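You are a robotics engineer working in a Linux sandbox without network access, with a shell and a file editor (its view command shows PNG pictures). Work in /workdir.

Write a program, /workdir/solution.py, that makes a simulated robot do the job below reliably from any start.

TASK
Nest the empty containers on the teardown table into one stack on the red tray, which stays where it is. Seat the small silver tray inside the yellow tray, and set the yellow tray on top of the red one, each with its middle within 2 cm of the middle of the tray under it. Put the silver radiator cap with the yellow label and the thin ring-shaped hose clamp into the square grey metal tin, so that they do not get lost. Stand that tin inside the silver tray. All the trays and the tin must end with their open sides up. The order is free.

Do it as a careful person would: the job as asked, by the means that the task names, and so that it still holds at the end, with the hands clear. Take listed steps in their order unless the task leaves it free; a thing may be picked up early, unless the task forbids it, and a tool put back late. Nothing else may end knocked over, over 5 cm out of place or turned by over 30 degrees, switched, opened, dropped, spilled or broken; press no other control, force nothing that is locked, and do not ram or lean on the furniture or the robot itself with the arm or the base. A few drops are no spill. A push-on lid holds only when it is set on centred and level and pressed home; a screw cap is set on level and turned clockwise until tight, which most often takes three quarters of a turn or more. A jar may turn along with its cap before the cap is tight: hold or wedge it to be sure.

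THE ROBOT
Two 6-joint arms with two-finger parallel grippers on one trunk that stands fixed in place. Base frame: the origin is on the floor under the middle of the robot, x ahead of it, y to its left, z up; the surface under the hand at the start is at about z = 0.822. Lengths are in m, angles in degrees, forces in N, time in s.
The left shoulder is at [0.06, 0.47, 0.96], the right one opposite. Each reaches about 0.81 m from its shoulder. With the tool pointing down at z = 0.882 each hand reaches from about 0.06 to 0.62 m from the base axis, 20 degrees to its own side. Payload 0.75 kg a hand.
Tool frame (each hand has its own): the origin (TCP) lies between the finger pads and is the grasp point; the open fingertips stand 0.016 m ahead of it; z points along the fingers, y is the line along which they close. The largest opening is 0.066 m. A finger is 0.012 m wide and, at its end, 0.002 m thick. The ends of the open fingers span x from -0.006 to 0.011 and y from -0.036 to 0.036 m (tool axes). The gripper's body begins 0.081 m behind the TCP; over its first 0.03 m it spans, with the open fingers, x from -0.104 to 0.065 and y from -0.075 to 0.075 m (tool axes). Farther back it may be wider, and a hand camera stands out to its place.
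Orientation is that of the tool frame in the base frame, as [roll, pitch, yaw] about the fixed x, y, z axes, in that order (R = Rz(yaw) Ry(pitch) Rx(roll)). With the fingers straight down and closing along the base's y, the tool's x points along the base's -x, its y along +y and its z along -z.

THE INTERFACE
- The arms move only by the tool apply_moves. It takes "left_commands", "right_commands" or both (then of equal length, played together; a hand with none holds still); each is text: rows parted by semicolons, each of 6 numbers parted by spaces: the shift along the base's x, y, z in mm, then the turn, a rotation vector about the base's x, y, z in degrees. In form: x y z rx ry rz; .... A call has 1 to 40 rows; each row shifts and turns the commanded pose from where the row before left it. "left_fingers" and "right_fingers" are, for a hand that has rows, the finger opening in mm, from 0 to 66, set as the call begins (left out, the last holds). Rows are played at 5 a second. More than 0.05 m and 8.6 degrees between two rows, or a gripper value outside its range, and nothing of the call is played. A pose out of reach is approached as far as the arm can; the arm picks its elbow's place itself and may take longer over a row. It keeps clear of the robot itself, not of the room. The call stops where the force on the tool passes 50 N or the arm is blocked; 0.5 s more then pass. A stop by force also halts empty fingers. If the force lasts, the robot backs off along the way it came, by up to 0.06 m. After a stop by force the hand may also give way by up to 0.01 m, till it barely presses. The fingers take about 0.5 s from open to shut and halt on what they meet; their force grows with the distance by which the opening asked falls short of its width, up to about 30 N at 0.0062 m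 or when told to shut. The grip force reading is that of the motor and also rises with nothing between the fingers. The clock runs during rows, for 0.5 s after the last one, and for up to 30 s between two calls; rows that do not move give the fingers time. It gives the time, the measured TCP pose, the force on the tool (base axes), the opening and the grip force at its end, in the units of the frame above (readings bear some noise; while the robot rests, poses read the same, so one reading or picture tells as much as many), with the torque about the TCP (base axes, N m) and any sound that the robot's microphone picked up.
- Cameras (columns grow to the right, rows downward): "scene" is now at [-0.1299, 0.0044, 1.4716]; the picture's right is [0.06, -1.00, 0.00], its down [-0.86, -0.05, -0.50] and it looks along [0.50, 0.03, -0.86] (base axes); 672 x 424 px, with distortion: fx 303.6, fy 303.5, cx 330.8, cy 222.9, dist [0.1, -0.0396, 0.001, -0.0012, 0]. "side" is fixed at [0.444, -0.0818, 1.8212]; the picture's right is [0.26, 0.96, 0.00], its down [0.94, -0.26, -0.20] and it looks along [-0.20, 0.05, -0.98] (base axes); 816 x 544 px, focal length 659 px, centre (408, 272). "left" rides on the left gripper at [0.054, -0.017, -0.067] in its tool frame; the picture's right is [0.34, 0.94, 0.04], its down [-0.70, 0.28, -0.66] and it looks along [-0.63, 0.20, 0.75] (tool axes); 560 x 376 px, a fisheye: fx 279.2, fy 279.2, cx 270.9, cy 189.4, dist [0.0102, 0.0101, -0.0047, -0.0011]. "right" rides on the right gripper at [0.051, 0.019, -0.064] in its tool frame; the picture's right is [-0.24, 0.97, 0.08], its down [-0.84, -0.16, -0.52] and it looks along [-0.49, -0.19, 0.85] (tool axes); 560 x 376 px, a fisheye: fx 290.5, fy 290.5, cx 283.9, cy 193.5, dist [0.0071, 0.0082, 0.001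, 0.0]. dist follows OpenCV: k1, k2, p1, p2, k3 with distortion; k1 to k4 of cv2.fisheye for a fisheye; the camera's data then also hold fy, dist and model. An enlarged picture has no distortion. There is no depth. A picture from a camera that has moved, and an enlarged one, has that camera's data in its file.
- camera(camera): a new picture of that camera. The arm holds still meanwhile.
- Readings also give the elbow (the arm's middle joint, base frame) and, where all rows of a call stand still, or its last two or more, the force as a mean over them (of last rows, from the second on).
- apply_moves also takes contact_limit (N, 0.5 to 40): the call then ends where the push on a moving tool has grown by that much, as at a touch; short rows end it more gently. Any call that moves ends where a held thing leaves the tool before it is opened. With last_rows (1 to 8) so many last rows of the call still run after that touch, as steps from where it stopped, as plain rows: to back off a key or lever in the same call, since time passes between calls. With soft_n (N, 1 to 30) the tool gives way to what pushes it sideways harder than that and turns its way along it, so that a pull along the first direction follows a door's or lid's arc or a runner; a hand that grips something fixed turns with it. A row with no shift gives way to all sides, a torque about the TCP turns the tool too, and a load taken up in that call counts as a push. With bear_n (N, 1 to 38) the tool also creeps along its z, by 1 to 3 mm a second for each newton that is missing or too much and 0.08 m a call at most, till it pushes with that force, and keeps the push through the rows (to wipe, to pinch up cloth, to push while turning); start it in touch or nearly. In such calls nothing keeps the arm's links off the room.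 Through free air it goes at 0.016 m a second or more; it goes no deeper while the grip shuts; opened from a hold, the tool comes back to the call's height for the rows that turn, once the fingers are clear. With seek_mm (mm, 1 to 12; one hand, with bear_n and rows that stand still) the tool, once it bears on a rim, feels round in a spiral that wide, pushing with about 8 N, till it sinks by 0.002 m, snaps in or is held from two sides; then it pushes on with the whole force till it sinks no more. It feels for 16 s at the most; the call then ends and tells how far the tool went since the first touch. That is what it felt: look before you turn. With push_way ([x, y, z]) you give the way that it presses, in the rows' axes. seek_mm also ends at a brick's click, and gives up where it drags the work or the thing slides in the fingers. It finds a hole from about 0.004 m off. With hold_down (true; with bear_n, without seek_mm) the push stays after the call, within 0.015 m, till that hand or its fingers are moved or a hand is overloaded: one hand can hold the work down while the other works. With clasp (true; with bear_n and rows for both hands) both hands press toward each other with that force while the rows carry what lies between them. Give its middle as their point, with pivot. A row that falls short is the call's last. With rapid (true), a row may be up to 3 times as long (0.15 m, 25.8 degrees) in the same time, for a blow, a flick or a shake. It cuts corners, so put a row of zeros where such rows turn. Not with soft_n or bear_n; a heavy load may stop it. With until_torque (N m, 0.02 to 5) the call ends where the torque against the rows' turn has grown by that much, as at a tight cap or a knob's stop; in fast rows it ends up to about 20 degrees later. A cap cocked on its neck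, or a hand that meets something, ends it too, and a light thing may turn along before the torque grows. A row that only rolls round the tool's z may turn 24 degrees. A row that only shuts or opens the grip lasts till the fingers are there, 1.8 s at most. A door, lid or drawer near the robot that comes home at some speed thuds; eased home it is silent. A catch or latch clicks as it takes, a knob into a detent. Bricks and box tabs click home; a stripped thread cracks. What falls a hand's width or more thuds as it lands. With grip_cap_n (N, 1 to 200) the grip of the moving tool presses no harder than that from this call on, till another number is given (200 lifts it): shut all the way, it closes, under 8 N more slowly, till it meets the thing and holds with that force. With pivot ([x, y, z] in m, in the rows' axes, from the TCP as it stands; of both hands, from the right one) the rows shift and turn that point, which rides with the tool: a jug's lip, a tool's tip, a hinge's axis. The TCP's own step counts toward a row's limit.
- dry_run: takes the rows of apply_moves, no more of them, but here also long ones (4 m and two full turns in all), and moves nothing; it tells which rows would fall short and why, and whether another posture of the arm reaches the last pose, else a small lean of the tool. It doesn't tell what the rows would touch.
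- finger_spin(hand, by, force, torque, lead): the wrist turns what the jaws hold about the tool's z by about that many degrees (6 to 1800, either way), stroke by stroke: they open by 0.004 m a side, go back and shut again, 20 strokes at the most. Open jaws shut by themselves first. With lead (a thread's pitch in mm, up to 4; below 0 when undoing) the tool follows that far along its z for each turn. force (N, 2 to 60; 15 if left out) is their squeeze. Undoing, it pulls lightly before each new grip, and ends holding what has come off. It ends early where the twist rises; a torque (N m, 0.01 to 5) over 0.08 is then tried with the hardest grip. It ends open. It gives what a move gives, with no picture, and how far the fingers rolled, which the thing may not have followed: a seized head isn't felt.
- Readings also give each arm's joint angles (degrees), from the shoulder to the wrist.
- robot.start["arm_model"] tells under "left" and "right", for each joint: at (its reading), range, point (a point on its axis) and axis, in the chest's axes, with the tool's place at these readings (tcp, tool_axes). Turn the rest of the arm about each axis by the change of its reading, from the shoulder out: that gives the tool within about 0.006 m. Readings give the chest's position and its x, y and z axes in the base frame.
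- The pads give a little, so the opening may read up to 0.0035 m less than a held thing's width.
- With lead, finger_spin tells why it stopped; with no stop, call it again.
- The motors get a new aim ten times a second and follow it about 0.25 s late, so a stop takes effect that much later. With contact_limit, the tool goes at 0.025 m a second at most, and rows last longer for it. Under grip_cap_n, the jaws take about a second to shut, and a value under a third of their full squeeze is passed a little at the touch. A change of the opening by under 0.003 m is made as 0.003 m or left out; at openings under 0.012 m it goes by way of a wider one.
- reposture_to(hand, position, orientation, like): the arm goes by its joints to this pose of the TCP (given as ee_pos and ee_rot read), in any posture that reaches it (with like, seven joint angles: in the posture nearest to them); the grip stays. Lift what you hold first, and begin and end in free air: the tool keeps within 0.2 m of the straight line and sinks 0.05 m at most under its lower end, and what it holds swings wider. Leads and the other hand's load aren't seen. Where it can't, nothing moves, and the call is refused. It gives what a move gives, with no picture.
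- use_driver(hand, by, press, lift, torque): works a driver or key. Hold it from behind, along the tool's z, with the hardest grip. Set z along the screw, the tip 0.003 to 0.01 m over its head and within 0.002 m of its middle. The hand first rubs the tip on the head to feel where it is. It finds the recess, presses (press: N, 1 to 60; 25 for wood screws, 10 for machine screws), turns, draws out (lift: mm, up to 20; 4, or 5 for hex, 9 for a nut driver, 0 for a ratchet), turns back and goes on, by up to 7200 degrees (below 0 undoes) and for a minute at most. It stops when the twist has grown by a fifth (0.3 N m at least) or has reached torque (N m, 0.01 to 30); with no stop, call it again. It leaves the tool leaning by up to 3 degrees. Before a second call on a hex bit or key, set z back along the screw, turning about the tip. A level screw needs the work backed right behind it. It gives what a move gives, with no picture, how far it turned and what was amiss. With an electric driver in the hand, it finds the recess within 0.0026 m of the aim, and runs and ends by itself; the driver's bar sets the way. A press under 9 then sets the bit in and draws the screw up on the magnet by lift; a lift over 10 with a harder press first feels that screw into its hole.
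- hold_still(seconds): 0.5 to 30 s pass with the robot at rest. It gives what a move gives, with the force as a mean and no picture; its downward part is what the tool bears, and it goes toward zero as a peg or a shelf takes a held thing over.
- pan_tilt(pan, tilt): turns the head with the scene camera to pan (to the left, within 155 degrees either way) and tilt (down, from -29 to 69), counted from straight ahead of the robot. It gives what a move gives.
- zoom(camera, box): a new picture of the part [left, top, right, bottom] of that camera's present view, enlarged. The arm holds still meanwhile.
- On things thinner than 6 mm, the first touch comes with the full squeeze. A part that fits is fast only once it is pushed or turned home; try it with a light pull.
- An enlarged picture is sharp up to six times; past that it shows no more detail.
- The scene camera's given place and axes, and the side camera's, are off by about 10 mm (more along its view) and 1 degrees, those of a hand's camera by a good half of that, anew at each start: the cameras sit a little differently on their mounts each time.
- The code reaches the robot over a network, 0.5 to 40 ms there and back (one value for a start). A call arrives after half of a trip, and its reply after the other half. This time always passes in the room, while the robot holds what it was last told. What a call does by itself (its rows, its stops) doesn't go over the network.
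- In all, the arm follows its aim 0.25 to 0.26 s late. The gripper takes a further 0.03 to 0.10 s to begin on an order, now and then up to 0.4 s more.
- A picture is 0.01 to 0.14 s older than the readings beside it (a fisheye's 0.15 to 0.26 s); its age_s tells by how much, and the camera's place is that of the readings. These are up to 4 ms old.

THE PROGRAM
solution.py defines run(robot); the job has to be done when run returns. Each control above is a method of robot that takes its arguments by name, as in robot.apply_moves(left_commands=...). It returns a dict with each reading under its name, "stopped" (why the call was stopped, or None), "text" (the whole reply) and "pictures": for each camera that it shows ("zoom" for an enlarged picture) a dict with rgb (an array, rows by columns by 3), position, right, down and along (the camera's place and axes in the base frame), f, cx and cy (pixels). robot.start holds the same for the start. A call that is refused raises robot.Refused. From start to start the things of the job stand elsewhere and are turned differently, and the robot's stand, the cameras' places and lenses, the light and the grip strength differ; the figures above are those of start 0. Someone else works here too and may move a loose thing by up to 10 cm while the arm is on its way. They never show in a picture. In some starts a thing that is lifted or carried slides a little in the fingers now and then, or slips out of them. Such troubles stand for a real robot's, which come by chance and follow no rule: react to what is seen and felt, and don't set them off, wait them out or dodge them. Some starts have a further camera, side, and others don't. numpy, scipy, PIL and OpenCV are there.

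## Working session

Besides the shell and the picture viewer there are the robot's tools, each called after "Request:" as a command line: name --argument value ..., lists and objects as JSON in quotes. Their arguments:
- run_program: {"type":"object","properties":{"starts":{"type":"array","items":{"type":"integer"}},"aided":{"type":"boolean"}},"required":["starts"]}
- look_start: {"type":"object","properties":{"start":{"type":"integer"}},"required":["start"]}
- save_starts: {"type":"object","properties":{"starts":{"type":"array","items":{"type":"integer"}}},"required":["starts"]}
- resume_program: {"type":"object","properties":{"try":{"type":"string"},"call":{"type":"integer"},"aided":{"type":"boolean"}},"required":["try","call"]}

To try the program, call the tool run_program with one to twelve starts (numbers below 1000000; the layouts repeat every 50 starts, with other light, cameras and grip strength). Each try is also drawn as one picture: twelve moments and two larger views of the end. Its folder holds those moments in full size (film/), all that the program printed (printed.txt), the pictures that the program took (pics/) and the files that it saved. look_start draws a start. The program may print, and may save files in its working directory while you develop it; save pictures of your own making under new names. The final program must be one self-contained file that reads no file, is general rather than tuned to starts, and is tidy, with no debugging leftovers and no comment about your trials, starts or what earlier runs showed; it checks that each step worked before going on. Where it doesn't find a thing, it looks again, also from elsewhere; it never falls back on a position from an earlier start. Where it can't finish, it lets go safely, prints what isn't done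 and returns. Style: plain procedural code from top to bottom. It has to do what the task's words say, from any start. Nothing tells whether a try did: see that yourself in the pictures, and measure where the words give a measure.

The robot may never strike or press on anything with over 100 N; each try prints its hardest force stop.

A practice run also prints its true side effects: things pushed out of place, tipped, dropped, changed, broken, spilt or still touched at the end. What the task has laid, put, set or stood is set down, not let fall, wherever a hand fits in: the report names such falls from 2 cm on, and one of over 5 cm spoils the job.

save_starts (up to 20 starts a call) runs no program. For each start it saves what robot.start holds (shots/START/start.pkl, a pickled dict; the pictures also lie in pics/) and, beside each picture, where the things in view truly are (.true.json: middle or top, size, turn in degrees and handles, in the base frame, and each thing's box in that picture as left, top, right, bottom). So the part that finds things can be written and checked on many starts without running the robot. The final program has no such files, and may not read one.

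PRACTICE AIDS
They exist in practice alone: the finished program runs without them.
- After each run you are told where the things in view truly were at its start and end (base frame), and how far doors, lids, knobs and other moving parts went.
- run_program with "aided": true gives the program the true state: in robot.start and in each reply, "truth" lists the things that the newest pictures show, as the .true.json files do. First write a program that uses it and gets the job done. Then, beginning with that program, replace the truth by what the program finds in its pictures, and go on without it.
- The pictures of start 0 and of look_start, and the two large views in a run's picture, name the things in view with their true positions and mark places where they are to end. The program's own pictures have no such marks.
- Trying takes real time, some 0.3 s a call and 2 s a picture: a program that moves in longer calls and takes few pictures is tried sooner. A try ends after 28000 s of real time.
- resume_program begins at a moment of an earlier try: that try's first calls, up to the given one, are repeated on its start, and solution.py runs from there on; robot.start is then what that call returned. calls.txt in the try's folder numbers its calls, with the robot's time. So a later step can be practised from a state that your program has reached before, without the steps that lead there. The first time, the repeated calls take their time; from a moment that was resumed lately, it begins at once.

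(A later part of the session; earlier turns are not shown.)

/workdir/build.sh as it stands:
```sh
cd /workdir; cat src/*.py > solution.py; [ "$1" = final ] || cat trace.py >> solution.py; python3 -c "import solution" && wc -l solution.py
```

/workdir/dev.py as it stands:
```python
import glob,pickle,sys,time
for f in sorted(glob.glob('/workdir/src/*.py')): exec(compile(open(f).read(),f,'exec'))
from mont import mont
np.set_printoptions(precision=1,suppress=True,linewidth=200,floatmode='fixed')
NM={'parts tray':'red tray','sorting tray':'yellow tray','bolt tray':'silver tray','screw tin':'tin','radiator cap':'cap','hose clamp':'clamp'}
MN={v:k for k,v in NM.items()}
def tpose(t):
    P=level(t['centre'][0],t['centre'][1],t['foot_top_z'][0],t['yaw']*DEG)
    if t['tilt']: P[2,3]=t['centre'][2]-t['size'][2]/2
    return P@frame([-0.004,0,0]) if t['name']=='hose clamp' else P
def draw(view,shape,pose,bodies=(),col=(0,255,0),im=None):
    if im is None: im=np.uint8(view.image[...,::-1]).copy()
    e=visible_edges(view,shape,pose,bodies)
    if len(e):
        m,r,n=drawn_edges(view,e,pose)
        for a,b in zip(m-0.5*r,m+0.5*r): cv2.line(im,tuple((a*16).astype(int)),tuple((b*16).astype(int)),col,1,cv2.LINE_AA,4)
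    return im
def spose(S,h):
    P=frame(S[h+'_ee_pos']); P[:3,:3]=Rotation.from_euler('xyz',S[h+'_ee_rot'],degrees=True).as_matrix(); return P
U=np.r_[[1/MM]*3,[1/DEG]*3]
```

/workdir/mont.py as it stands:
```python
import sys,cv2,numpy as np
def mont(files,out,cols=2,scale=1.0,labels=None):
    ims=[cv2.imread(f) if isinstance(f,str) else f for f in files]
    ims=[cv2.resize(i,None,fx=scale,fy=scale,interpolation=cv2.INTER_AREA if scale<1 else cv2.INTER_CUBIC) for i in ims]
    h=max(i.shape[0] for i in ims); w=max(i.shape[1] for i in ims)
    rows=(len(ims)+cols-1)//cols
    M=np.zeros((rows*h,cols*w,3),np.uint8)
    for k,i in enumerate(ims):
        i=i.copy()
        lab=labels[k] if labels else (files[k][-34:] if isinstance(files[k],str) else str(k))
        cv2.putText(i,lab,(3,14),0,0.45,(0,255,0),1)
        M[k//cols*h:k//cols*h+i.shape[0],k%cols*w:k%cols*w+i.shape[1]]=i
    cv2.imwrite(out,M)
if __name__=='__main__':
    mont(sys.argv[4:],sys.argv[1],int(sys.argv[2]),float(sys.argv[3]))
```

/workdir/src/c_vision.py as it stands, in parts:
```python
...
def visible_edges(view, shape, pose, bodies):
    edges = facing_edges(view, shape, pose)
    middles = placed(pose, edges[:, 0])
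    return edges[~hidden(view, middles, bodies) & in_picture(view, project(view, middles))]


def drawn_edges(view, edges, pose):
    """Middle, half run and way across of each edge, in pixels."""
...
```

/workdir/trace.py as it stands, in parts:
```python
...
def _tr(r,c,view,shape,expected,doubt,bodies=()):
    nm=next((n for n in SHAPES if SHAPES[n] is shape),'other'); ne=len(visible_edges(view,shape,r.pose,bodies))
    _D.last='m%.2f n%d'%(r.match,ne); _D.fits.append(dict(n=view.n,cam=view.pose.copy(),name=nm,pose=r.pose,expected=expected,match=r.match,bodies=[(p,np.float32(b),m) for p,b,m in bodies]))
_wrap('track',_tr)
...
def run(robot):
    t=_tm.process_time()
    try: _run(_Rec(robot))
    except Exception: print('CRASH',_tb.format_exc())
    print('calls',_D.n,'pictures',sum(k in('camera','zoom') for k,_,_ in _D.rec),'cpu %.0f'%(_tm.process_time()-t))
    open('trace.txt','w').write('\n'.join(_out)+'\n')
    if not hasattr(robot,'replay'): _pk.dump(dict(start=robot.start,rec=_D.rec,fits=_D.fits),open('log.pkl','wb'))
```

Request:
run_program --starts '[0,2,3,4,5,6,7,8,9,10,12,13]' --aided true

```text
start 0: the program ran to its end; ended at 671 s after 301 calls; force stops 2, the hardest at 50 N; side effects: screw tin was let fall 2 cm into its place; picture: runs/008_start0/film.png
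truly, at the start (base frame, m): bolt tray middle [0.349, 0.233, 0.836], turned -84.0 degrees; sorting tray middle [0.493, 0.188, 0.842], turned -87.0 degrees; parts tray middle [0.473, -0.041, 0.842], turned -87.0 degrees; radiator cap middle [0.352, -0.197, 0.835], turned -141.0 degrees; screw tin middle [0.384, -0.293, 0.857], turned -70.0 degrees; hose clamp middle [0.341, 0.006, 0.828], turned 126.0 degrees
truly, at the end (base frame, m): bolt tray middle [0.455, -0.046, 0.88], turned -84.0 degrees; sorting tray middle [0.459, -0.046, 0.882], turned -82.0 degrees; parts tray middle [0.473, -0.041, 0.842], turned -87.0 degrees; radiator cap middle [0.456, -0.031, 0.887], turned -113.0 degrees; screw tin middle [0.449, -0.032, 0.905], turned -86.0 degrees; hose clamp middle [0.455, -0.045, 0.903], turned 142.0 degrees; camshaft middle [0.37, -0.748, 0.846], turned -87.0 degrees; wiring harness middle [0.422, -0.783, 0.86], turned -87.0 degrees; valve spring middle [0.549, 0.469, 0.848], turned -137.0 degrees; rocker arm middle [0.554, 0.569, 0.832], turned -100.0 degrees
the tin does not go down to its place
the right arm stopped: stopped in row 8 (right hand): the force on the tool passed its limit at 50 N (the readings are from after the stop); the commanded pose is now the measured one
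the silver tray is not where it was
the right arm stopped: stopped in row 4 (right hand): the force on the tool passed its limit at 50 N (the readings are from after the stop); the commanded pose is now the measured one
the silver tray is not where it was
calls 301 pictures 158 cpu 128

start 2: the program ran to its end; ended at 522 s after 205 calls; force stops 0; side effects: none; picture: runs/008_start2/film.png
truly, at the start (base frame, m): bolt tray middle [0.376, 0.269, 0.833], turned -99.0 degrees; sorting tray middle [0.512, 0.183, 0.839], turned -105.0 degrees; parts tray middle [0.496, -0.12, 0.839], turned 74.0 degrees; radiator cap middle [0.335, -0.243, 0.831], turned 87.0 degrees; screw tin middle [0.515, -0.297, 0.854], turned -90.0 degrees; hose clamp middle [0.348, -0.005, 0.825], turned -117.0 degrees; fitted oil filter middle [0.7, -0.263, 0.909], turned -140.0 degrees
truly, at the end (base frame, m): bolt tray middle [0.376, 0.269, 0.833], turned -99.0 degrees; sorting tray middle [0.512, 0.183, 0.839], turned -105.0 degrees; parts tray middle [0.496, -0.12, 0.839], turned 74.0 degrees; radiator cap middle [0.512, -0.298, 0.835], turned 44.0 degrees; screw tin middle [0.514, -0.294, 0.854], turned -92.0 degrees; hose clamp middle [0.513, -0.292, 0.853], turned -144.0 degrees; camshaft middle [0.283, -0.759, 0.843], turned -95.0 degrees; wiring harness middle [0.33, -0.8, 0.857], turned -95.0 degrees; timing cover middle [0.491, -0.786, 0.864], turned -115.0 degrees; wiring harness middle [0.594, -0.536, 0.846], turned -78.0 degrees
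the cap is not where it was
the yellow tray is not where it was
the yellow tray is not where it was
the yellow tray is not where it was
the yellow tray is not where it was
the yellow tray is not where it was
the yellow tray is not where it was
the yellow tray is not where it was
the yellow tray is not where it was
the yellow tray is not where it was
calls 205 pictures 113 cpu 114

start 3: the program ran to its end; ended at 437 s after 181 calls; force stops 0; side effects: none; picture: runs/008_start3/film.png
truly, at the start (base frame, m): bolt tray middle [0.344, 0.199, 0.835], turned -92.0 degrees; sorting tray middle [0.482, 0.217, 0.841], turned -92.0 degrees; parts tray middle [0.465, -0.1, 0.841], turned -119.0 degrees; radiator cap middle [0.336, -0.343, 0.833], turned -172.0 degrees; screw tin middle [0.473, -0.337, 0.856], turned -77.0 degrees; hose clamp middle [0.328, -0.077, 0.827], turned 168.0 degrees; fitted oil filter middle [0.627, -0.228, 0.911], turned -132.0 degrees
truly, at the end (base frame, m): bolt tray middle [0.474, -0.102, 0.879], turned -108.0 degrees; sorting tray middle [0.471, -0.101, 0.881], turned -108.0 degrees; parts tray middle [0.465, -0.1, 0.841], turned -119.0 degrees; radiator cap middle [0.476, -0.103, 0.885], turned 116.0 degrees; screw tin middle [0.476, -0.105, 0.904], turned -109.0 degrees; hose clamp middle [0.472, -0.088, 0.902], turned 116.0 degrees; camshaft middle [0.303, -0.76, 0.845], turned -91.0 degrees; wiring harness middle [0.353, -0.798, 0.858], turned -91.0 degrees; valve spring middle [0.575, 0.466, 0.847], turned -172.0 degrees; rocker arm middle [0.578, 0.547, 0.831], turned -116.0 degrees; timing cover middle [0.513, -0.773, 0.866], turned -111.0 degrees; wiring harness middle [0.604, -0.544,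 0.848], turned -72.0 degrees
calls 181 pictures 97 cpu 104

start 4: the program ran to its end; ended at 157 s after 57 calls; force stops 0; side effects: none; picture: runs/008_start4/film.png
truly, at the start (base frame, m): bolt tray middle [0.308, 0.043, 0.826], turned -95.0 degrees; sorting tray middle [0.449, 0.223, 0.832], turned -89.0 degrees; parts tray middle [0.436, -0.166, 0.832], turned -28.0 degrees; radiator cap middle [0.301, -0.326, 0.825], turned 7.0 degrees; screw tin middle [0.404, -0.46, 0.847], turned 5.0 degrees; hose clamp middle [0.28, -0.222, 0.818], turned -11.0 degrees; fitted oil filter middle [0.6, -0.284, 0.902], turned -109.0 degrees; oil filter housing middle [0.6, -0.284, 0.835], turned -109.0 degrees; piston tray middle [0.61, 0.138, 0.827], turned -94.0 degrees; wiring harness middle [0.571, -0.597, 0.839], turned -120.0 degrees
truly, at the end (base frame, m): bolt tray middle [0.308, 0.043, 0.826], turned -95.0 degrees; sorting tray middle [0.449, 0.223, 0.832], turned -89.0 degrees; parts tray middle [0.436, -0.166, 0.832], turned -28.0 degrees; radiator cap middle [0.382, -0.271, 0.828], turned 20.0 degrees; screw tin middle [0.404, -0.46, 0.847], turned 5.0 degrees; hose clamp middle [0.28, -0.222, 0.818], turned -11.0 degrees; camshaft middle [0.234, -0.823, 0.836], turned -94.0 degrees; wiring harness middle [0.282, -0.863, 0.85], turned -94.0 degrees; valve spring middle [0.536, 0.371, 0.838], turned -148.0 degrees; rocker arm middle [0.576, 0.467, 0.822], turned -119.0 degrees; wiring harness middle [0.571, -0.597, 0.839], turned -120.0 degrees; timing cover middle [0.468, -0.829, 0.857], turned -119.0 degrees; valve lifter middle [0.611, 0.623, 0.825], turned 44.0 degrees
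the cap is not where it was
the right arm stopped: stopped in row 9 (right hand): the held thing left the tool; the commanded pose is now the measured one
CRASH Traceback (most recent call last):
  File "solution.py", line 1151, in run
    try: _run(_Rec(robot))
         ~~~~^^^^^^^^^^^^^
  File "solution.py", line 1093, in run
    locate(job, name)
    ~~~~~~^^^^^^^^^^^
  File "solution.py", line 649, in locate
    view, fit = search_views(job, name, overview(job))
                ~~~~~~~~~~~~^^^^^^^^^^^^^^^^^^^^^^^^^^
  File "solution.py", line 642, in search_views
    raise Trouble(f"the {name} is nowhere to be seen")
<run_path>.Trouble: the cap is nowhere to be seen

calls 57 pictures 39 cpu 84

start 5: the program ran to its end; ended at 379 s after 157 calls; force stops 0; side effects: none; picture: runs/008_start5/film.png
truly, at the start (base frame, m): bolt tray middle [0.324, 0.153, 0.84], turned -85.0 degrees; sorting tray middle [0.44, 0.344, 0.846], turned -104.0 degrees; parts tray middle [0.475, -0.029, 0.846], turned -85.0 degrees; radiator cap middle [0.344, -0.226, 0.838], turned 128.0 degrees; screw tin middle [0.552, -0.196, 0.861], turned 111.0 degrees; hose clamp middle [0.344, -0.095, 0.832], turned 165.0 degrees
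truly, at the end (base frame, m): bolt tray middle [0.475, -0.024, 0.884], turned -94.0 degrees; sorting tray middle [0.477, -0.029, 0.886], turned -95.0 degrees; parts tray middle [0.475, -0.029, 0.846], turned -85.0 degrees; radiator cap middle [0.482, -0.027, 0.89], turned 130.0 degrees; screw tin middle [0.476, -0.025, 0.909], turned 85.0 degrees; hose clamp middle [0.475, -0.024, 0.907], turned 132.0 degrees; camshaft middle [0.392, -0.723, 0.85], turned -85.0 degrees; wiring harness middle [0.445, -0.755, 0.863], turned -85.0 degrees; valve spring middle [0.564, 0.546, 0.852], turned -152.0 degrees; rocker arm middle [0.537, 0.604, 0.836], turned -110.0 degrees; relay middle [0.605, 0.495, 0.844], turned 159.0 degrees; flange bolt middle [0.596, 0.589, 0.832], turned -51.0 degrees; flange bolt middle [0.583, 0.644, 0.832], turned -171.0 degrees
calls 157 pictures 83 cpu 91

start 6: the program ran to its end; ended at 402 s after 162 calls; force stops 0; side effects: none; picture: runs/008_start6/film.png
truly, at the start (base frame, m): bolt tray middle [0.333, 0.047, 0.834], turned -92.0 degrees; sorting tray middle [0.466, 0.174, 0.84], turned -85.0 degrees; parts tray middle [0.523, -0.086, 0.84], turned 75.0 degrees; radiator cap middle [0.321, -0.304, 0.832], turned -101.0 degrees; screw tin middle [0.448, -0.391, 0.855], turned 65.0 degrees; hose clamp middle [0.347, -0.091, 0.826], turned -70.0 degrees; fitted oil filter middle [0.648, -0.202, 0.91], turned -112.0 degrees; oil filter housing middle [0.648, -0.202, 0.843], turned -112.0 degrees
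truly, at the end (base frame, m): bolt tray middle [0.52, -0.086, 0.878], turned -95.0 degrees; sorting tray middle [0.52, -0.086, 0.88], turned -95.0 degrees; parts tray middle [0.524, -0.086, 0.84], turned 75.0 degrees; radiator cap middle [0.524, -0.086, 0.884], turned -52.0 degrees; screw tin middle [0.521, -0.087, 0.903], turned 83.0 degrees; hose clamp middle [0.523, -0.095, 0.901], turned -55.0 degrees; camshaft middle [0.267, -0.765, 0.844], turned -95.0 degrees; wiring harness middle [0.314, -0.806, 0.857], turned -95.0 degrees; timing cover middle [0.475, -0.792, 0.865], turned -115.0 degrees; wiring harness middle [0.573, -0.578, 0.847], turned -84.0 degrees; valve spring middle [0.612, 0.429, 0.846], turned 155.0 degrees
no hand can bring the silver tray to the yellow tray
calls 162 pictures 88 cpu 108

start 7: the program ran to its end; ended at 434 s after 171 calls; force stops 0; side effects: none; picture: runs/008_start7/film.png
truly, at the start (base frame, m): bolt tray middle [0.375, 0.127, 0.839], turned -86.0 degrees; sorting tray middle [0.516, 0.235, 0.845], turned -88.0 degrees; parts tray middle [0.541, -0.054, 0.845], turned 106.0 degrees; radiator cap middle [0.423, -0.293, 0.838], turned -94.0 degrees; screw tin middle [0.54, -0.225, 0.86], turned -170.0 degrees; hose clamp middle [0.373, -0.105, 0.831], turned 88.0 degrees; fitted oil filter middle [0.721, -0.17, 0.916], turned -89.0 degrees
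truly, at the end (base frame, m): bolt tray middle [0.54, -0.054, 0.883], turned -85.0 degrees; sorting tray middle [0.545, -0.053, 0.885], turned -84.0 degrees; parts tray middle [0.541, -0.053, 0.845], turned 106.0 degrees; radiator cap middle [0.54, -0.052, 0.89], turned -134.0 degrees; screw tin middle [0.539, -0.056, 0.908], turned -175.0 degrees; hose clamp middle [0.538, -0.053, 0.908], turned 50.0 degrees; camshaft middle [0.394, -0.735, 0.85], turned -88.0 degrees; wiring harness middle [0.446, -0.77, 0.863], turned -88.0 degrees; valve spring middle [0.577, 0.514, 0.851], turned -130.0 degrees; maxi fuse middle [0.58, 0.44, 0.83], turned -121.0 degrees; rocker arm middle [0.594, 0.585, 0.836], turned -113.0 degrees
the clamp is not where it was
calls 171 pictures 90 cpu 105

start 8: the program ran to its end; ended at 361 s after 155 calls; force stops 0; side effects: none; picture: runs/008_start8/film.png
truly, at the start (base frame, m): bolt tray middle [0.329, 0.045, 0.833], turned -95.0 degrees; sorting tray middle [0.475, 0.062, 0.839], turned -94.0 degrees; parts tray middle [0.446, -0.178, 0.839], turned 156.0 degrees; radiator cap middle [0.325, -0.341, 0.831], turned -36.0 degrees; screw tin middle [0.451, -0.41, 0.854], turned 88.0 degrees; hose clamp middle [0.286, -0.135, 0.825], turned -62.0 degrees; valve spring middle [0.569, 0.389, 0.845], turned 152.0 degrees; rocker arm middle [0.597, 0.461, 0.829], turned -119.0 degrees
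truly, at the end (base frame, m): bolt tray middle [0.446, -0.18, 0.877], turned -34.0 degrees; sorting tray middle [0.448, -0.179, 0.879], turned -34.0 degrees; parts tray middle [0.446, -0.178, 0.839], turned 156.0 degrees; radiator cap middle [0.447, -0.181, 0.883], turned -80.0 degrees; screw tin middle [0.445, -0.182, 0.902], turned 56.0 degrees; hose clamp middle [0.449, -0.184, 0.901], turned -127.0 degrees; camshaft middle [0.252, -0.828, 0.843], turned -94.0 degrees; wiring harness middle [0.3, -0.869, 0.856], turned -94.0 degrees; valve spring middle [0.569, 0.389, 0.845], turned 152.0 degrees; wiring harness middle [0.577, -0.649, 0.846], turned -80.0 degrees; rocker arm middle [0.597, 0.461, 0.829], turned -119.0 degrees; timing cover middle [0.461, -0.853, 0.864], turned -114.0 degrees
calls 155 pictures 84 cpu 92

start 9: the program ran to its end; ended at 513 s after 218 calls; force stops 0; side effects: none; picture: runs/008_start9/film.png
truly, at the start (base frame, m): bolt tray middle [0.363, 0.248, 0.833], turned -80.0 degrees; sorting tray middle [0.496, 0.298, 0.839], turned -77.0 degrees; parts tray middle [0.504, 0.015, 0.839], turned -81.0 degrees; radiator cap middle [0.394, -0.145, 0.832], turned 99.0 degrees; screw tin middle [0.48, -0.278, 0.854], turned 36.0 degrees; hose clamp middle [0.362, 0.054, 0.825], turned -46.0 degrees
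truly, at the end (base frame, m): bolt tray middle [0.508, 0.015, 0.877], turned -91.0 degrees; sorting tray middle [0.506, 0.015, 0.879], turned -91.0 degrees; parts tray middle [0.505, 0.015, 0.839], turned -81.0 degrees; radiator cap middle [0.498, 0.009, 0.884], turned 44.0 degrees; screw tin middle [0.503, 0.014, 0.902], turned -1.0 degrees; hose clamp middle [0.504, 0.011, 0.901], turned -65.0 degrees; camshaft middle [0.454, -0.691, 0.843], turned -84.0 degrees; valve spring middle [0.577, 0.523, 0.845], turned -118.0 degrees; wiring harness middle [0.508, -0.722, 0.857], turned -84.0 degrees; rocker arm middle [0.548, 0.634, 0.83], turned -117.0 degrees; relay middle [0.631, 0.532, 0.838], turned 160.0 degrees; maxi fuse middle [0.621, 0.467, 0.824], turned -103.0 degrees; flange bolt middle [0.62, 0.626, 0.826], turned -50.0 degrees
the yellow tray does not go down to its place
the red tray is not where it was
calls 218 pictures 115 cpu 113

start 10: the program ran to its end; ended at 404 s after 164 calls; force stops 0; side effects: none; picture: runs/008_start10/film.png
truly, at the start (base frame, m): bolt tray middle [0.378, 0.083, 0.839], turned -83.0 degrees; sorting tray middle [0.538, 0.126, 0.845], turned -96.0 degrees; parts tray middle [0.516, -0.089, 0.845], turned 87.0 degrees; radiator cap middle [0.307, -0.376, 0.838], turned 102.0 degrees; screw tin middle [0.433, -0.359, 0.86], turned -145.0 degrees; hose clamp middle [0.4, -0.28, 0.831], turned 172.0 degrees; fitted oil filter middle [0.683, -0.333, 0.916], turned -141.0 degrees
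truly, at the end (base frame, m): bolt tray middle [0.515, -0.094, 0.883], turned -82.0 degrees; sorting tray middle [0.522, -0.093, 0.885], turned -82.0 degrees; parts tray middle [0.515, -0.089, 0.845], turned 87.0 degrees; radiator cap middle [0.51, -0.099, 0.89], turned 52.0 degrees; screw tin middle [0.513, -0.096, 0.908], turned -172.0 degrees; hose clamp middle [0.516, -0.097, 0.907], turned 126.0 degrees; camshaft middle [0.275, -0.839, 0.849], turned -96.0 degrees; wiring harness middle [0.321, -0.881, 0.863], turned -96.0 degrees; wiring harness middle [0.6, -0.679, 0.853], turned -84.0 degrees; valve spring middle [0.608, 0.333, 0.851], turned -139.0 degrees; timing cover middle [0.483, -0.869, 0.871], turned -116.0 degrees
the yellow tray is not where it was
calls 164 pictures 89 cpu 97

start 12: the program ran to its end; ended at 477 s after 200 calls; force stops 0; side effects: none; picture: runs/008_start12/film.png
truly, at the start (base frame, m): bolt tray middle [0.376, 0.186, 0.834], turned -109.0 degrees; sorting tray middle [0.495, 0.064, 0.84], turned -103.0 degrees; parts tray middle [0.476, -0.144, 0.84], turned -12.0 degrees; radiator cap middle [0.339, -0.289, 0.833], turned 23.0 degrees; screw tin middle [0.498, -0.354, 0.855], turned 61.0 degrees; hose clamp middle [0.359, -0.012, 0.826], turned -154.0 degrees; fitted oil filter middle [0.674, -0.174, 0.91], turned -114.0 degrees
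truly, at the end (base frame, m): bolt tray middle [0.477, -0.147, 0.878], turned -3.0 degrees; sorting tray middle [0.475, -0.145, 0.88], turned 178.0 degrees; parts tray middle [0.476, -0.144, 0.84], turned -12.0 degrees; radiator cap middle [0.475, -0.142, 0.885], turned 39.0 degrees; screw tin middle [0.473, -0.147, 0.903], turned 87.0 degrees; hose clamp middle [0.477, -0.137, 0.902], turned -141.0 degrees; camshaft middle [0.257, -0.78, 0.844], turned -96.0 degrees; wiring harness middle [0.303, -0.822, 0.858], turned -96.0 degrees; timing cover middle [0.465, -0.811, 0.865], turned -116.0 degrees; wiring harness middle [0.59, -0.597, 0.847], turned -84.0 degrees
the right arm stopped: stopped in row 11 (right hand): the held thing left the tool; the commanded pose is now the measured one
calls 200 pictures 105 cpu 108

start 13: the program ran to its end; ended at 468 s after 184 calls; force stops 0; side effects: none; picture: runs/008_start13/film.png
truly, at the start (base frame, m): bolt tray middle [0.345, 0.197, 0.842], turned -87.0 degrees; sorting tray middle [0.492, 0.169, 0.848], turned -92.0 degrees; parts tray middle [0.506, -0.082, 0.848], turned -79.0 degrees; radiator cap middle [0.526, -0.241, 0.841], turned 87.0 degrees; screw tin middle [0.51, -0.38, 0.863], turned 84.0 degrees; hose clamp middle [0.368, -0.022, 0.834], turned -138.0 degrees
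truly, at the end (base frame, m): bolt tray middle [0.501, -0.084, 0.886], turned -89.0 degrees; sorting tray middle [0.505, -0.08, 0.888], turned -89.0 degrees; parts tray middle [0.506, -0.082, 0.848], turned -79.0 degrees; radiator cap middle [0.503, -0.087, 0.893], turned 43.0 degrees; screw tin middle [0.503, -0.087, 0.911], turned 89.0 degrees; hose clamp middle [0.505, -0.084, 0.91], turned -137.0 degrees; camshaft middle [0.408, -0.778, 0.852], turned -86.0 degrees; wiring harness middle [0.461, -0.812, 0.866], turned -86.0 degrees; valve spring middle [0.567, 0.41, 0.854], turned -118.0 degrees; rocker arm middle [0.572, 0.547, 0.838], turned -111.0 degrees; relay middle [0.59, 0.471, 0.846], turned -161.0 degrees; flange bolt middle [0.619, 0.586, 0.835], turned -171.0 degrees
calls 184 pictures 98 cpu 122
```

```bash
cd /workdir; ls runs/008_start0; cat > tr.sh <<'E'
# usage: tr.sh run from_pattern lines
grep -A$3 -m1 "$2" runs/$1/trace.txt | sed 's/ err .*//; s/  */ /g' | cut -c1-150
E
grep -v '^ ' runs/008_start0/trace.txt | cut -c1-140; sh tr.sh 008_start0 "PLAN tin" 62
```

```text
calls.txt
film
film.png
pics
printed.txt
solution.py
trace.txt
PLAN cap right -> tin lean 7 cost 0.1 carry 94 grip [ 6.3  0.0 29.5] goal [ 414.5 -297.9  851.4] yaw 65 0s
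PLAN clamp right -> tin lean 0 cost 0.7 carry 94 grip [-4.4  0.0 19.0] goal [ 412.6 -297.3  851.4] yaw 156 0s
PLAN yellow tray left -> red tray lean 14 cost 0.2 carry 65 grip [98.1 -0.4 30.6] goal [502.0 -44.4 846.5] yaw 103 0s
PLAN silver tray left -> yellow tray lean 28 cost 2.5 carry 105 grip [62.8 11.4 22.0] goal [503.5 -44.3 850.5] yaw 103 2s
PLAN tin right -> silver tray lean 14 cost 0.2 carry 105 grip [  0.4 -37.8  66.2] goal [504.0 -43.8 854.5] yaw 14 0s
PLAN tin right -> silver tray lean 21 cost 1.1 carry 105 grip [ -1.6 -37.8  66.1] goal [497.1 -47.6 854.5] yaw 11 0s
the tin does not go down to its place
PLAN tin right -> silver tray lean 28 cost 1.2 carry 105 grip [-37.8  -3.6  65.8] goal [493.6 -47.6 854.5] yaw 10 0s
the right arm stopped: stopped in row 8 (right hand): the force on the tool passed its limit at 50 N (the readings are from after the stop);
PLAN tin right -> silver tray lean 21 cost 1.0 carry 105 grip [ -1.6 -37.8  66.1] goal [493.9 -46.8 854.5] yaw 10 0s
the silver tray is not where it was
PLAN tin right -> silver tray lean 21 cost 0.8 carry 105 grip [-37.8  -1.6  66.1] goal [487.7 -48.9 854.5] yaw 8 0s
the right arm stopped: stopped in row 4 (right hand): the force on the tool passed its limit at 50 N (the readings are from after the stop);
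PLAN tin right -> silver tray lean 21 cost 0.8 carry 105 grip [ -1.6 -37.8  66.1] goal [486.9 -48.4 854.5] yaw 8 0s
the silver tray is not where it was
calls 301 pictures 158 cpu 128
PLAN tin right -> silver tray lean 14 cost 0.2 carry 105 grip [ 0.4 -37.8 66.2] goal [504.0 -43.8 854.5] yaw 14 0s
 #130 move right [ 160.6 246.4 -125.3] miss [-2.6 -0.5 -2.5 -1.1 -0.2 -0.1] strain 0.00
 #131 sight tin m0.74 n73 ok [-4.8 -0.1 -1.0 0.0 -0.8 0.2]
 #132 move right [ 7.4 0.6 -45.3] miss [-0.7 0.0 0.7 0.3 0.1 0.3] strain 0.00
 #133 sight tin m0.70 n73 ok [-1.1 0.7 -0.2 0.1 -0.2 0.3]
 #134 move right [ 1.8 -0.7 -32.5] miss [-0.7 -0.6 0.6 -0.3 -0.2 -0.1] strain 0.00
 #135 sight tin m0.67 n59 ok [-0.2 0.1 0.5 -0.0 -0.2 0.2]
 #136 move right [ 0.9 0.6 -29.0] miss [-0.2 0.1 -0.8 -0.0 -0.1 -0.1] strain 0.00
 #137 sight tin m0.58 n52 ok [-0.1 0.1 -0.1 0.1 0.2 0.2]
 #139 move right [ 0.0 0.0 105.0] miss [-0.3 -0.8 -5.2 -0.6 0.9 -0.3] strain 0.00
 #140 grip m0.71 n48 True [-0.2 0.5 0.4 -0.8 -0.2 -0.5] open 2.9
 #141 move right [ 90.8 252.8 4.4] miss [ 1.3 1.0 -9.4 -1.3 -0.3 0.4] strain 0.31
 #142 grip m0.71 n48 True [ 0.1 -0.1 0.0 -0.1 -0.1 0.0] open 2.9
 #143 scene load m0.70 n76 [ 14.9 -2.3 -10.6 1.2 -1.3 -0.6]
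 #142 sight silver m0.00 n7 NO [0.0 0.0 0.0 0.0 0.0 0.0]
 load over base [18.2 -1.5 40.5] tilt 1.7 TRUE [ 3.0 -2.0 52.0] tilt 1
 #144 move right [-16.1 1.3 -3.0] miss [ 1.3 2.4 0.0 0.5 -0.3 -0.4] strain 0.28
 #145 grip m0.68 n48 True [ 0.0 0.0 -0.0 0.1 0.0 0.0] open 2.9
 #146 scene load m0.71 n78 [ 0.6 -0.4 -2.4 -0.1 0.1 0.2]
 #145 sight silver m0.52 n12 ok [ 2.2 -1.5 0.3 -0.0 0.1 0.2]
 load over base [ 4.4 1.0 36.0] tilt 0.5 TRUE [-13.0 2.0 48.0] tilt 1
 #147 move right [ -4.2 -0.4 -34.7] miss [ 1.4 -2.2 5.9 0.2 -1.1 -0.2] strain 0.11
 #148 grip m0.55 n35 True [-9.0 -2.9 0.7 -2.5 10.5 -0.6] open 2.9
 #149 scene load m0.69 n53 [ 1.0 2.3 -1.8 0.4 1.2 0.5]
 #148 sight silver m0.34 n17 NO [0.0 0.0 0.0 0.0 0.0 0.0]
 load over base [-6.7 -2.2 6.4] tilt 10.7 TRUE [-13.0 1.0 21.0] tilt 12
 #151 move right [ 0.0 0.0 67.3] miss [-0.8 2.5 2.8 0.1 0.4 0.4] strain 0.35
 #153 move right [-253.4 -500.0 115.8] miss [ 2.7 -1.2 15.7 1.6 -1.2 -0.2] strain 0.05
 #154 fit red tray m0.89 [502.8 -44.6 806.9] yaw 92.9 tilt 0.9 from guess [ 0.4 -0.5 0.5 -0.4 -0.9 -0.3]
 #155 fit yellow tray m0.87 [498.6 -46.4 847.5] yaw 102.0 tilt 0.7 from guess [-5.0 -2.1 1.0 -0.6 0.3 -1.4]
 #156 fit silver tray m0.75 [498.0 -48.0 850.4] yaw 100.9 tilt 1.1 from guess [-6.1 -4.1 -0.1 -0.9 -0.7 -3.0]
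 #157 fit tin m0.58 [485.4 -47.8 861.4] yaw 11.3 tilt 19.9 from guess [-11.9 -1.8 4.4 -2.3 9.0 -2.3]
PLAN tin right -> silver tray lean 21 cost 1.1 carry 105 grip [ -1.6 -37.8 66.1] goal [497.1 -47.6 854.5] yaw 11 0s
 #159 move right [ 250.6 500.0 -134.3] miss [ -1.2 0.9 -15.3 1.5 -3.5 -0.4] strain 1.67
 #160 sight tin m0.52 n72 ok [-8.6 -1.1 8.6 -0.1 0.6 -0.2]
 #161 move right [9.9 0.3 9.1] miss [ 0.3 0.9 8.0 4.3 -4.9 0.2] strain 1.67
 #162 sight yellow m0.81 n49 ok [-9.2 -1.0 7.4 -0.6 -0.5 -1.4]
 #162 sight silver m0.74 n40 ok [-1.2 0.3 -0.1 -0.0 0.1 0.2]
 #162 sight tin m0.48 n78 ok [ 6.7 0.0 -4.7 -0.0 -0.8 0.2]
 #163 move right [ 3.4 -0.3 -42.6] miss [-2.3 -0.9 -9.7 1.5 -1.6 -0.2] strain 1.67
 #164 sight tin m0.51 n55 ok [ 2.8 1.1 -1.7 0.3 0.1 0.4]
 #165 move right [ -0.5 -0.2 -16.6] miss [-0.5 -0.4 2.0 -0.2 -0.2 0.1] strain 0.93
 #166 sight tin m0.55 n38 ok [ 0.1 -0.0 0.1 0.1 -0.1 0.1]
 #168 move right [ 0.0 0.0 50.0] miss [ 2.8 1.2 -6.1 2.9 -3.4 0.1] strain 1.67
 #169 grip m0.57 n45 True [ 0.3 -0.6 -0.5 -0.8 -0.2 -0.1] open 2.9
 #170 move right [-13.9 -5.4 9.2] miss [-1.3 0.2 -3.3 -0.4 0.4 0.2] strain 0.00
 #171 grip m0.54 n43 True [ 0.0 -0.1 -0.2 -0.0 0.0 0.1] open 2.9
 #172 scene load m0.76 n67 [ 7.7 0.4 -5.8 -0.4 -0.7 -0.5]
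 #171 sight silver m0.00 n7 NO [0.0 0.0 0.0 0.0 0.0 0.0]
 load over base [ 7.0 -0.5 50.9] tilt 0.9 TRUE [-10.0 -1.0 64.0] tilt 2
 #173 move right [ -6.6 -0.6 -13.6] miss [-0.9 1.8 5.4 0.9 -0.5 0.3] strain 0.00
 #174 grip m0.55 n42 True [-0.5 -0.2 1.6 -0.1 0.1 -1.0] open 2.9
 #175 scene load m0.70 n60 [ 0.2 -0.4 -2.0 -0.1 -0.2 0.9]
 #174 sight silver m0.00 n10 NO [0.0 0.0 0.0 0.0 0.0 0.0]
 load over base [-1.2 2.0 43.4] tilt 0.9 TRUE [-17.0 1.0 56.0] tilt 1
 #176 move right [ 1.8 -1.3 -42.0] miss [ 2.4 -4.5 11.4 0.7 -1.3 -0.7] strain 0.00
 #177 grip m0.55 n42 True [-2.6 -0.5 -1.5 -0.5 3.1 0.9] open 2.9
 #178 scene load m0.66 n48 [ 1.4 0.6 0.0 -0.0 0.2 -0.2]
 #177 sight silver m0.00 n11 NO [0.0 0.0 0.0 0.0 0.0 0.0]
 load over base [ 3.0 -3.6 11.3] tilt 2.0 TRUE [-13.0 -4.0 26.0] tilt 4
 #179 move right [ -5.3 3.8 -10.0] miss [ 4.2 -0.1 5.9 0.5 -1.2 0.5] strain 0.00
 #180 grip m0.54 n39 True [-4.8 1.0 0.1 -1.7 7.4 -0.5] open 2.9
 #181 scene load m0.67 n42 [ 1.5 -2.9 -1.9 -0.2 1.1 0.6]
```

```bash
cd /workdir && grep "fit tin" runs/008_start0/trace.txt | head -5 | sed 's/  */ /g'; grep " fit" runs/008_start0/trace.txt | head -6| sed 's/  */ /g'; ls runs/008_start0/pics | grep -E "^(012|14[0-9])" | tr '\n' ' '; python3 mont.py v/a.png 2 1 runs/008_start0/pics/012_zoom.png runs/008_start0/pics/143_zoom.png runs/008_start0/pics/142_right.png runs/008_start0/pics/145_right.png
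```

```text
 #13 fit tin m0.71 [ 417.6 -299.6 801.7] yaw 20.3 tilt 1.6 from guess [ 1.3 -1.0 -1.6 -0.1 -0.3 -0.1]
 #41 fit tin m0.71 [ 414.5 -298.3 806.4] yaw 21.3 tilt 1.5 from guess [-0.0 -0.4 -0.0 -0.8 -1.3 1.0]
 #68 fit tin m0.71 [ 410.9 -299.9 806.5] yaw 21.5 tilt 1.4 from guess [-1.7 -2.6 0.1 -0.7 -1.2 0.2]
 #96 fit tin m0.71 [ 410.6 -299.8 806.8] yaw 21.6 tilt 1.4 from guess [ 1.6 -1.0 0.3 -0.7 -1.2 -0.0]
 #129 fit tin m0.71 [ 411.0 -300.0 806.4] yaw 21.5 tilt 1.5 from guess [ 2.0 -1.2 -0.0 -0.8 -1.2 -0.0]
 #10 fit red tray m0.88 [500.5 -44.5 808.2] yaw 92.9 tilt 0.4 from guess [ 0.2 -0.2 -0.5 -0.0 0.0 -0.0]
 #11 fit yellow tray m0.80 [520.2 184.5 808.1] yaw 92.5 tilt 0.2 from guess [-1.2 -0.7 0.8 -0.1 0.2 -0.0]
 #12 fit silver tray m0.66 [377.9 230.6 805.1] yaw 95.5 tilt 0.7 from guess [ 0.8 0.4 -1.7 0.0 0.0 0.0]
 #13 fit tin m0.71 [ 417.6 -299.6 801.7] yaw 20.3 tilt 1.6 from guess [ 1.3 -1.0 -1.6 -0.1 -0.3 -0.1]
 #14 fit cap m0.81 [ 377.4 -199.5 809.3] yaw 38.4 tilt 0.4 from guess [ 4.4 -2.0 -6.1 -0.1 -0.3 -0.1]
 #15 fit clamp m0.77 [371.4 -0.5 806.4] yaw 126.1 tilt 0.9 from guess [ 4.1 -0.2 -6.3 -0.1 -0.7 0.7]
012_zoom.json 012_zoom.png 140_zoom.json 140_zoom.png 142_left.json 142_left.png 143_zoom.json 143_zoom.png 145_left.json 145_left.png 146_zoom.json 146_zoom.png 148_left.json 148_left.png 149_zoom.json 149_zoom.png [ WARN:0@0.051] global loadsave.cpp:275 findDecoder imread_('runs/008_start0/pics/142_right.png'): can't open/read file: check file path/integrity
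[ WARN:0@0.051] global loadsave.cpp:275 findDecoder imread_('runs/008_start0/pics/145_right.png'): can't open/read file: check file path/integrity
Traceback (most recent call last):
  File "/workdir/mont.py", line 15, in <module>
    mont(sys.argv[4:],sys.argv[1],int(sys.argv[2]),float(sys.argv[3]))
    ~~~~^^^^^^^^^^^^^^^^^^^^^^^^^^^^^^^^^^^^^^^^^^^^^^^^^^^^^^^^^^^^^^
  File "/workdir/mont.py", line 4, in mont
    ims=[cv2.resize(i,None,fx=scale,fy=scale,interpolation=cv2.INTER_AREA if scale<1 else cv2.INTER_CUBIC) for i in ims]
         ~~~~~~~~~~^^^^^^^^^^^^^^^^^^^^^^^^^^^^^^^^^^^^^^^^^^^^^^^^^^^^^^^^^^^^^^^^^^^^^^^^^^^^^^^^^^^^^^^
cv2.error: OpenCV(4.12.0) /io/opencv/modules/imgproc/src/resize.cpp:4208: error: (-215:Assertion failed) !ssize.empty() in function 'resize'
```

View /workdir/v/a.png

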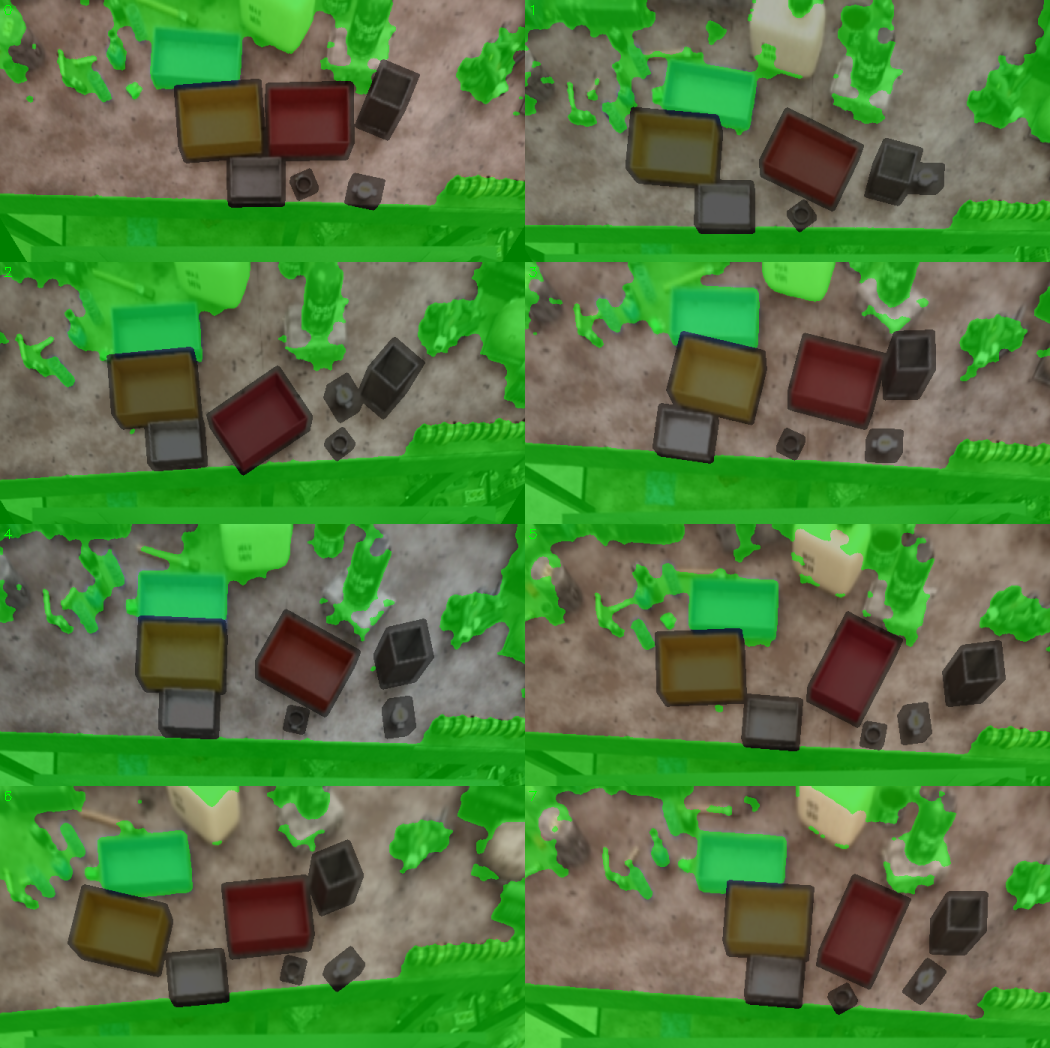

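```bash
cd /workdir && ls runs/008_start0/pics/*.png | xargs -n1 basename | sed 's/.png//' | tr '\n' ' ' | cut -c1-500; echo; sed -n '1,24p' runs/008_start0/calls.txt | awk '{printf "%s:%s ",$1,$4}'; echo; grep -c "camera\|zoom" runs/008_start0/calls.txt; ls runs/008_start0/pics/*.png | wc -l; cat runs/008_start0/pics/142_left.json
```

```text
000_left 000_right 000_scene 000_side 009_scene 010_zoom 011_zoom 012_zoom 013_zoom 015_zoom 017_zoom 019_zoom 021_zoom 023_zoom 028_right 031_right 033_right 036_right 040_right 042_right 045_right 047_right 051_right 054_zoom 055_zoom 056_zoom 057_zoom 058_zoom 062_right 065_right 067_right 069_right 073_right 075_right 078_right 080_right 084_right 086_zoom 087_zoom 088_zoom 089_zoom 092_left 094_left 096_left 098_left 102_left 104_left 105_zoom 107_left 108_zoom 111_left 112_zoom 118_zoom 11

1:apply_moves 2:apply_moves 3:apply_moves 4:apply_moves 5:pan_tilt 6:camera 7:zoom 8:zoom 9:zoom 10:zoom 11:zoom 12:zoom 13:zoom 14:zoom 15:zoom 16:apply_moves 17:apply_moves 18:camera 19:apply_moves 20:camera 21:apply_moves 22:camera 23:apply_moves 24:camera 
158
162
{"position": [0.4666, 0.0462, 1.0169], "right": [0.5774, -0.8051, 0.1355], "down": [-0.8054, -0.5348, 0.2554], "along": [-0.1332, -0.2567, -0.9573], "f": 279.2, "cx": 270.9, "cy": 189.4, "fy": 279.2, "dist": [0.0102, 0.0101, -0.0047, -0.0011], "model": "fisheye", "age_s": 0.214}
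```

```bash
cd /workdir && python3 - <<'E'
s=open('trace.py').read()
s=s.replace("if not hasattr(robot,'replay'): _pk","if type(robot).__name__!='Replay': _pk")
s=s.replace("ne=len(visible_edges(view,shape,r.pose,bodies))","ee=visible_edges(view,shape,r.pose,bodies); ne=len(ee)")
s=s.replace("bodies=[(p,np.float32(b),m) for p,b,m in bodies]","doubt=doubt,info=r.information,px=drawn_edges(view,ee,r.pose)[:2] if ne else None,bodies=[(p,np.float32(b),m) for p,b,m in bodies]")
open('trace.py','w').write(s)
E
cat >> dev.py <<'E'
import json,os
def picfiles(run):
    calls=[int(l.split()[0]) for l in open(f'/workdir/runs/{run}/calls.txt') if l.split()[3] in('camera','zoom')]
    fs=sorted([f for f in glob.glob(f'/workdir/runs/{run}/pics/*.png') if '/000_' not in f],key=lambda f:int(os.path.basename(f).split('_')[0]))
    return dict(zip(calls[-len(fs):] if len(fs)<len(calls) else calls,fs))
def pic(run,n):
    f=picfiles(run)[n]; p=json.load(open(f[:-3]+'json')); p['rgb']=cv2.imread(f)[...,::-1].copy(); return p
def show(items,cols=3,scale=0.8,out='v/a.png'):
    ims=[];labs=[]
    for run,ns in items:
        F=pickle.load(open(f'runs/{run}/log.pkl','rb'))['fits'] if os.path.exists(f'runs/{run}/log.pkl') else []
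        for n in ns:
            im=pic(run,n)['rgb'][...,::-1].copy()
            for f in F:
                if f['n']==n and f['px'] is not None:
                    m,r=f['px']
                    for a,b in zip(m-0.4*r,m+0.4*r): cv2.line(im,tuple((a*16).astype(int)),tuple((b*16).astype(int)),(0,255,0) if f['match']>0.5 else (255,0,255),1,cv2.LINE_AA,4)
            ims.append(im); labs.append(f'{run} #{n}')
    mont(ims,out,cols,scale,labs)
E
python3 -c "
from dev import *
show([('008_start0',[13,143,142,145]),('008_start4',[int(l.split()[0]) for l in open('runs/008_start4/calls.txt')][-7:-3:2])],3,0.8)"; sh tr.sh 008_start4 "the cap is not" 34 | tail -22;  sh tr.sh 008_start2 "PLAN yellow" 16
```

```text
 #35 move right [ 4.8 0.3 -88.7] miss [ 0.1 0.3 1.5 -0.1 -0.1 -0.0] strain 0.00
 #36 sight cap m0.82 n62 ok [ 0.2 0.2 0.0 -0.0 -0.1 -0.1]
 #37 move right [ -0.3 -0.6 -33.5] miss [-1.5 1.0 1.3 0.3 -0.0 -0.2] strain 0.00
 #38 sight cap m0.73 n62 ok [ 0.3 -0.1 0.1 0.1 0.3 0.1]
 #39 move right [ 1.2 -0.9 -21.4] miss [-0.2 -2.1 -0.8 -0.2 0.1 0.0] strain 0.00
 #40 sight cap m0.73 n62 ok [ 0.1 0.1 0.3 -0.3 0.2 -0.1]
 TEXT 42 stopped in row 9 (right hand): the held thing left the tool; the commanded pose is now the measured one ['stopped in row 9 (right hand): the 
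 #44 move right [ 0.0 0.0 104.4] miss [-0.1 -0.4 -9.4 -0.8 1.1 -0.2] strain 0.00
 #45 sight red tr m0.84 n49 ok [-1.0 0.4 -0.5 0.2 -0.1 0.1]
 #45 sight tin m0.61 n102 ok [ 3.4 0.4 2.6 0.1 0.7 -0.4]
 #46 move right [-138.0 -283.8 126.0] miss [ 0.0 0.9 4.3 0.7 -0.5 0.0] strain 0.00
the right arm stopped: stopped in row 9 (right hand): the held thing left the tool; the commanded pose is now the measured one
 #47 fit red tray m0.89 [ 438.7 -170.4 806.3] yaw 152.6 tilt 0.4 from guess [-0.1 -0.0 -0.0 -0.2 0.3 -0.0]
 #48 fit yellow tray m0.88 [444.9 219.0 806.2] yaw 92.3 tilt 0.6 from guess [-0.2 -0.0 -0.1 -0.2 0.6 0.1]
 #49 fit silver tray m0.79 [307.3 37.6 806.1] yaw 85.5 tilt 0.3 from guess [ 0.2 0.0 -0.2 0.1 -0.2 0.1]
 #50 fit tin m0.61 [ 413.4 -466.8 806.4] yaw 6.3 tilt 1.4 from guess [ 1.4 -1.5 0.1 -1.0 -0.9 0.1]
 #51 fit cap m0.24 [ 374.9 -265.0 823.4] yaw 14.7 tilt 5.9 from guess [-16.3 30.2 -23.9 -1.8 -6.1 9.0]
 #55 fit cap m0.33 [ 624.4 -299.9 802.2] yaw 130.8 tilt 0.9 from guess [ 1.6 -4.0 -8.5 0.4 -0.4 93.8]
 #56 fit cap m0.32 [ 675.0 -303.8 794.2] yaw 64.5 tilt 11.0 from guess [ 2.6 -0.7 -5.3 4.8 9.0 2.8]
 #57 fit cap m0.31 [ 579.3 -593.6 801.1] yaw 91.3 tilt 8.3 from guess [-1.9 -2.0 -1.9 -1.7 7.4 -3.3]
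CRASH Traceback (most recent call last):
 File "solution.py", line 1151, in run
PLAN yellow tray left -> red tray lean 42 cost 4.4 carry 95 grip [14.0 68.1 23.0] goal [ 506.9 -126.3 856.1] yaw 85 0s
 #89 move left [ 157.1 -304.6 -112.6] miss [-3.0 0.3 -7.4 1.5 1.2 -0.1] strain 0.00
 #90 sight yellow m0.77 n44 ok [-17.2 2.1 -18.5 0.8 1.8 -2.6]
 #91 move left [ 20.2 -2.4 -60.1] miss [-0.7 0.1 1.5 -0.0 0.2 -0.1] strain 0.00
 #92 sight silver m0.53 n38 NO [0.0 0.0 0.0 0.0 0.0 0.0]
 #92 sight yellow m0.76 n33 ok [-3.5 -1.6 1.4 0.0 0.1 -0.7]
 #93 move left [ 4.2 1.5 -34.9] miss [-0.3 1.9 -0.8 -0.1 0.2 -0.1] strain 0.00
 #94 sight yellow m0.00 n10 NO [0.0 0.0 0.0 0.0 0.0 0.0]
 #96 move left [ 0.0 0.0 118.8] miss [ 3.7 -0.2 -2.5 0.3 -0.0 0.3] strain 0.00
 #97 move left [-177.4 310.2 111.5] miss [-0.6 -0.7 10.0 -1.0 1.7 -1.1] strain 0.00
the yellow tray is not where it was
 #98 fit red tray m0.89 [ 506.5 -126.2 816.0] yaw 75.3 tilt 0.7 from guess [-0.3 0.1 0.0 0.3 0.6 0.0]
 #99 fit yellow tray m0.89 [516.6 178.2 815.9] yaw 76.2 tilt 0.4 from guess [-0.1 0.1 -0.0 0.3 0.3 0.2]
 #100 fit silver tray m0.72 [378.9 262.3 816.2] yaw 81.8 tilt 0.9 from guess [ 0.1 -0.2 0.2 0.6 -0.6 0.4]
 #101 fit tin m0.66 [ 527.5 -300.0 816.5] yaw -0.5 tilt 0.3 from guess [-0.2 0.0 0.5 -0.2 -0.2 0.1]
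PLAN yellow tray left -> red tray lean 42 cost 5.1 carry 95 grip [14.0 68.1 23.0] goal [ 506.9 -126.3 856.1] yaw 85 0s
 #102 move left [ 174.6 -311.2 -119.0] miss [-1.0 -1.8 -9.3 2.0 0.8 -0.3] strain 0.00
```

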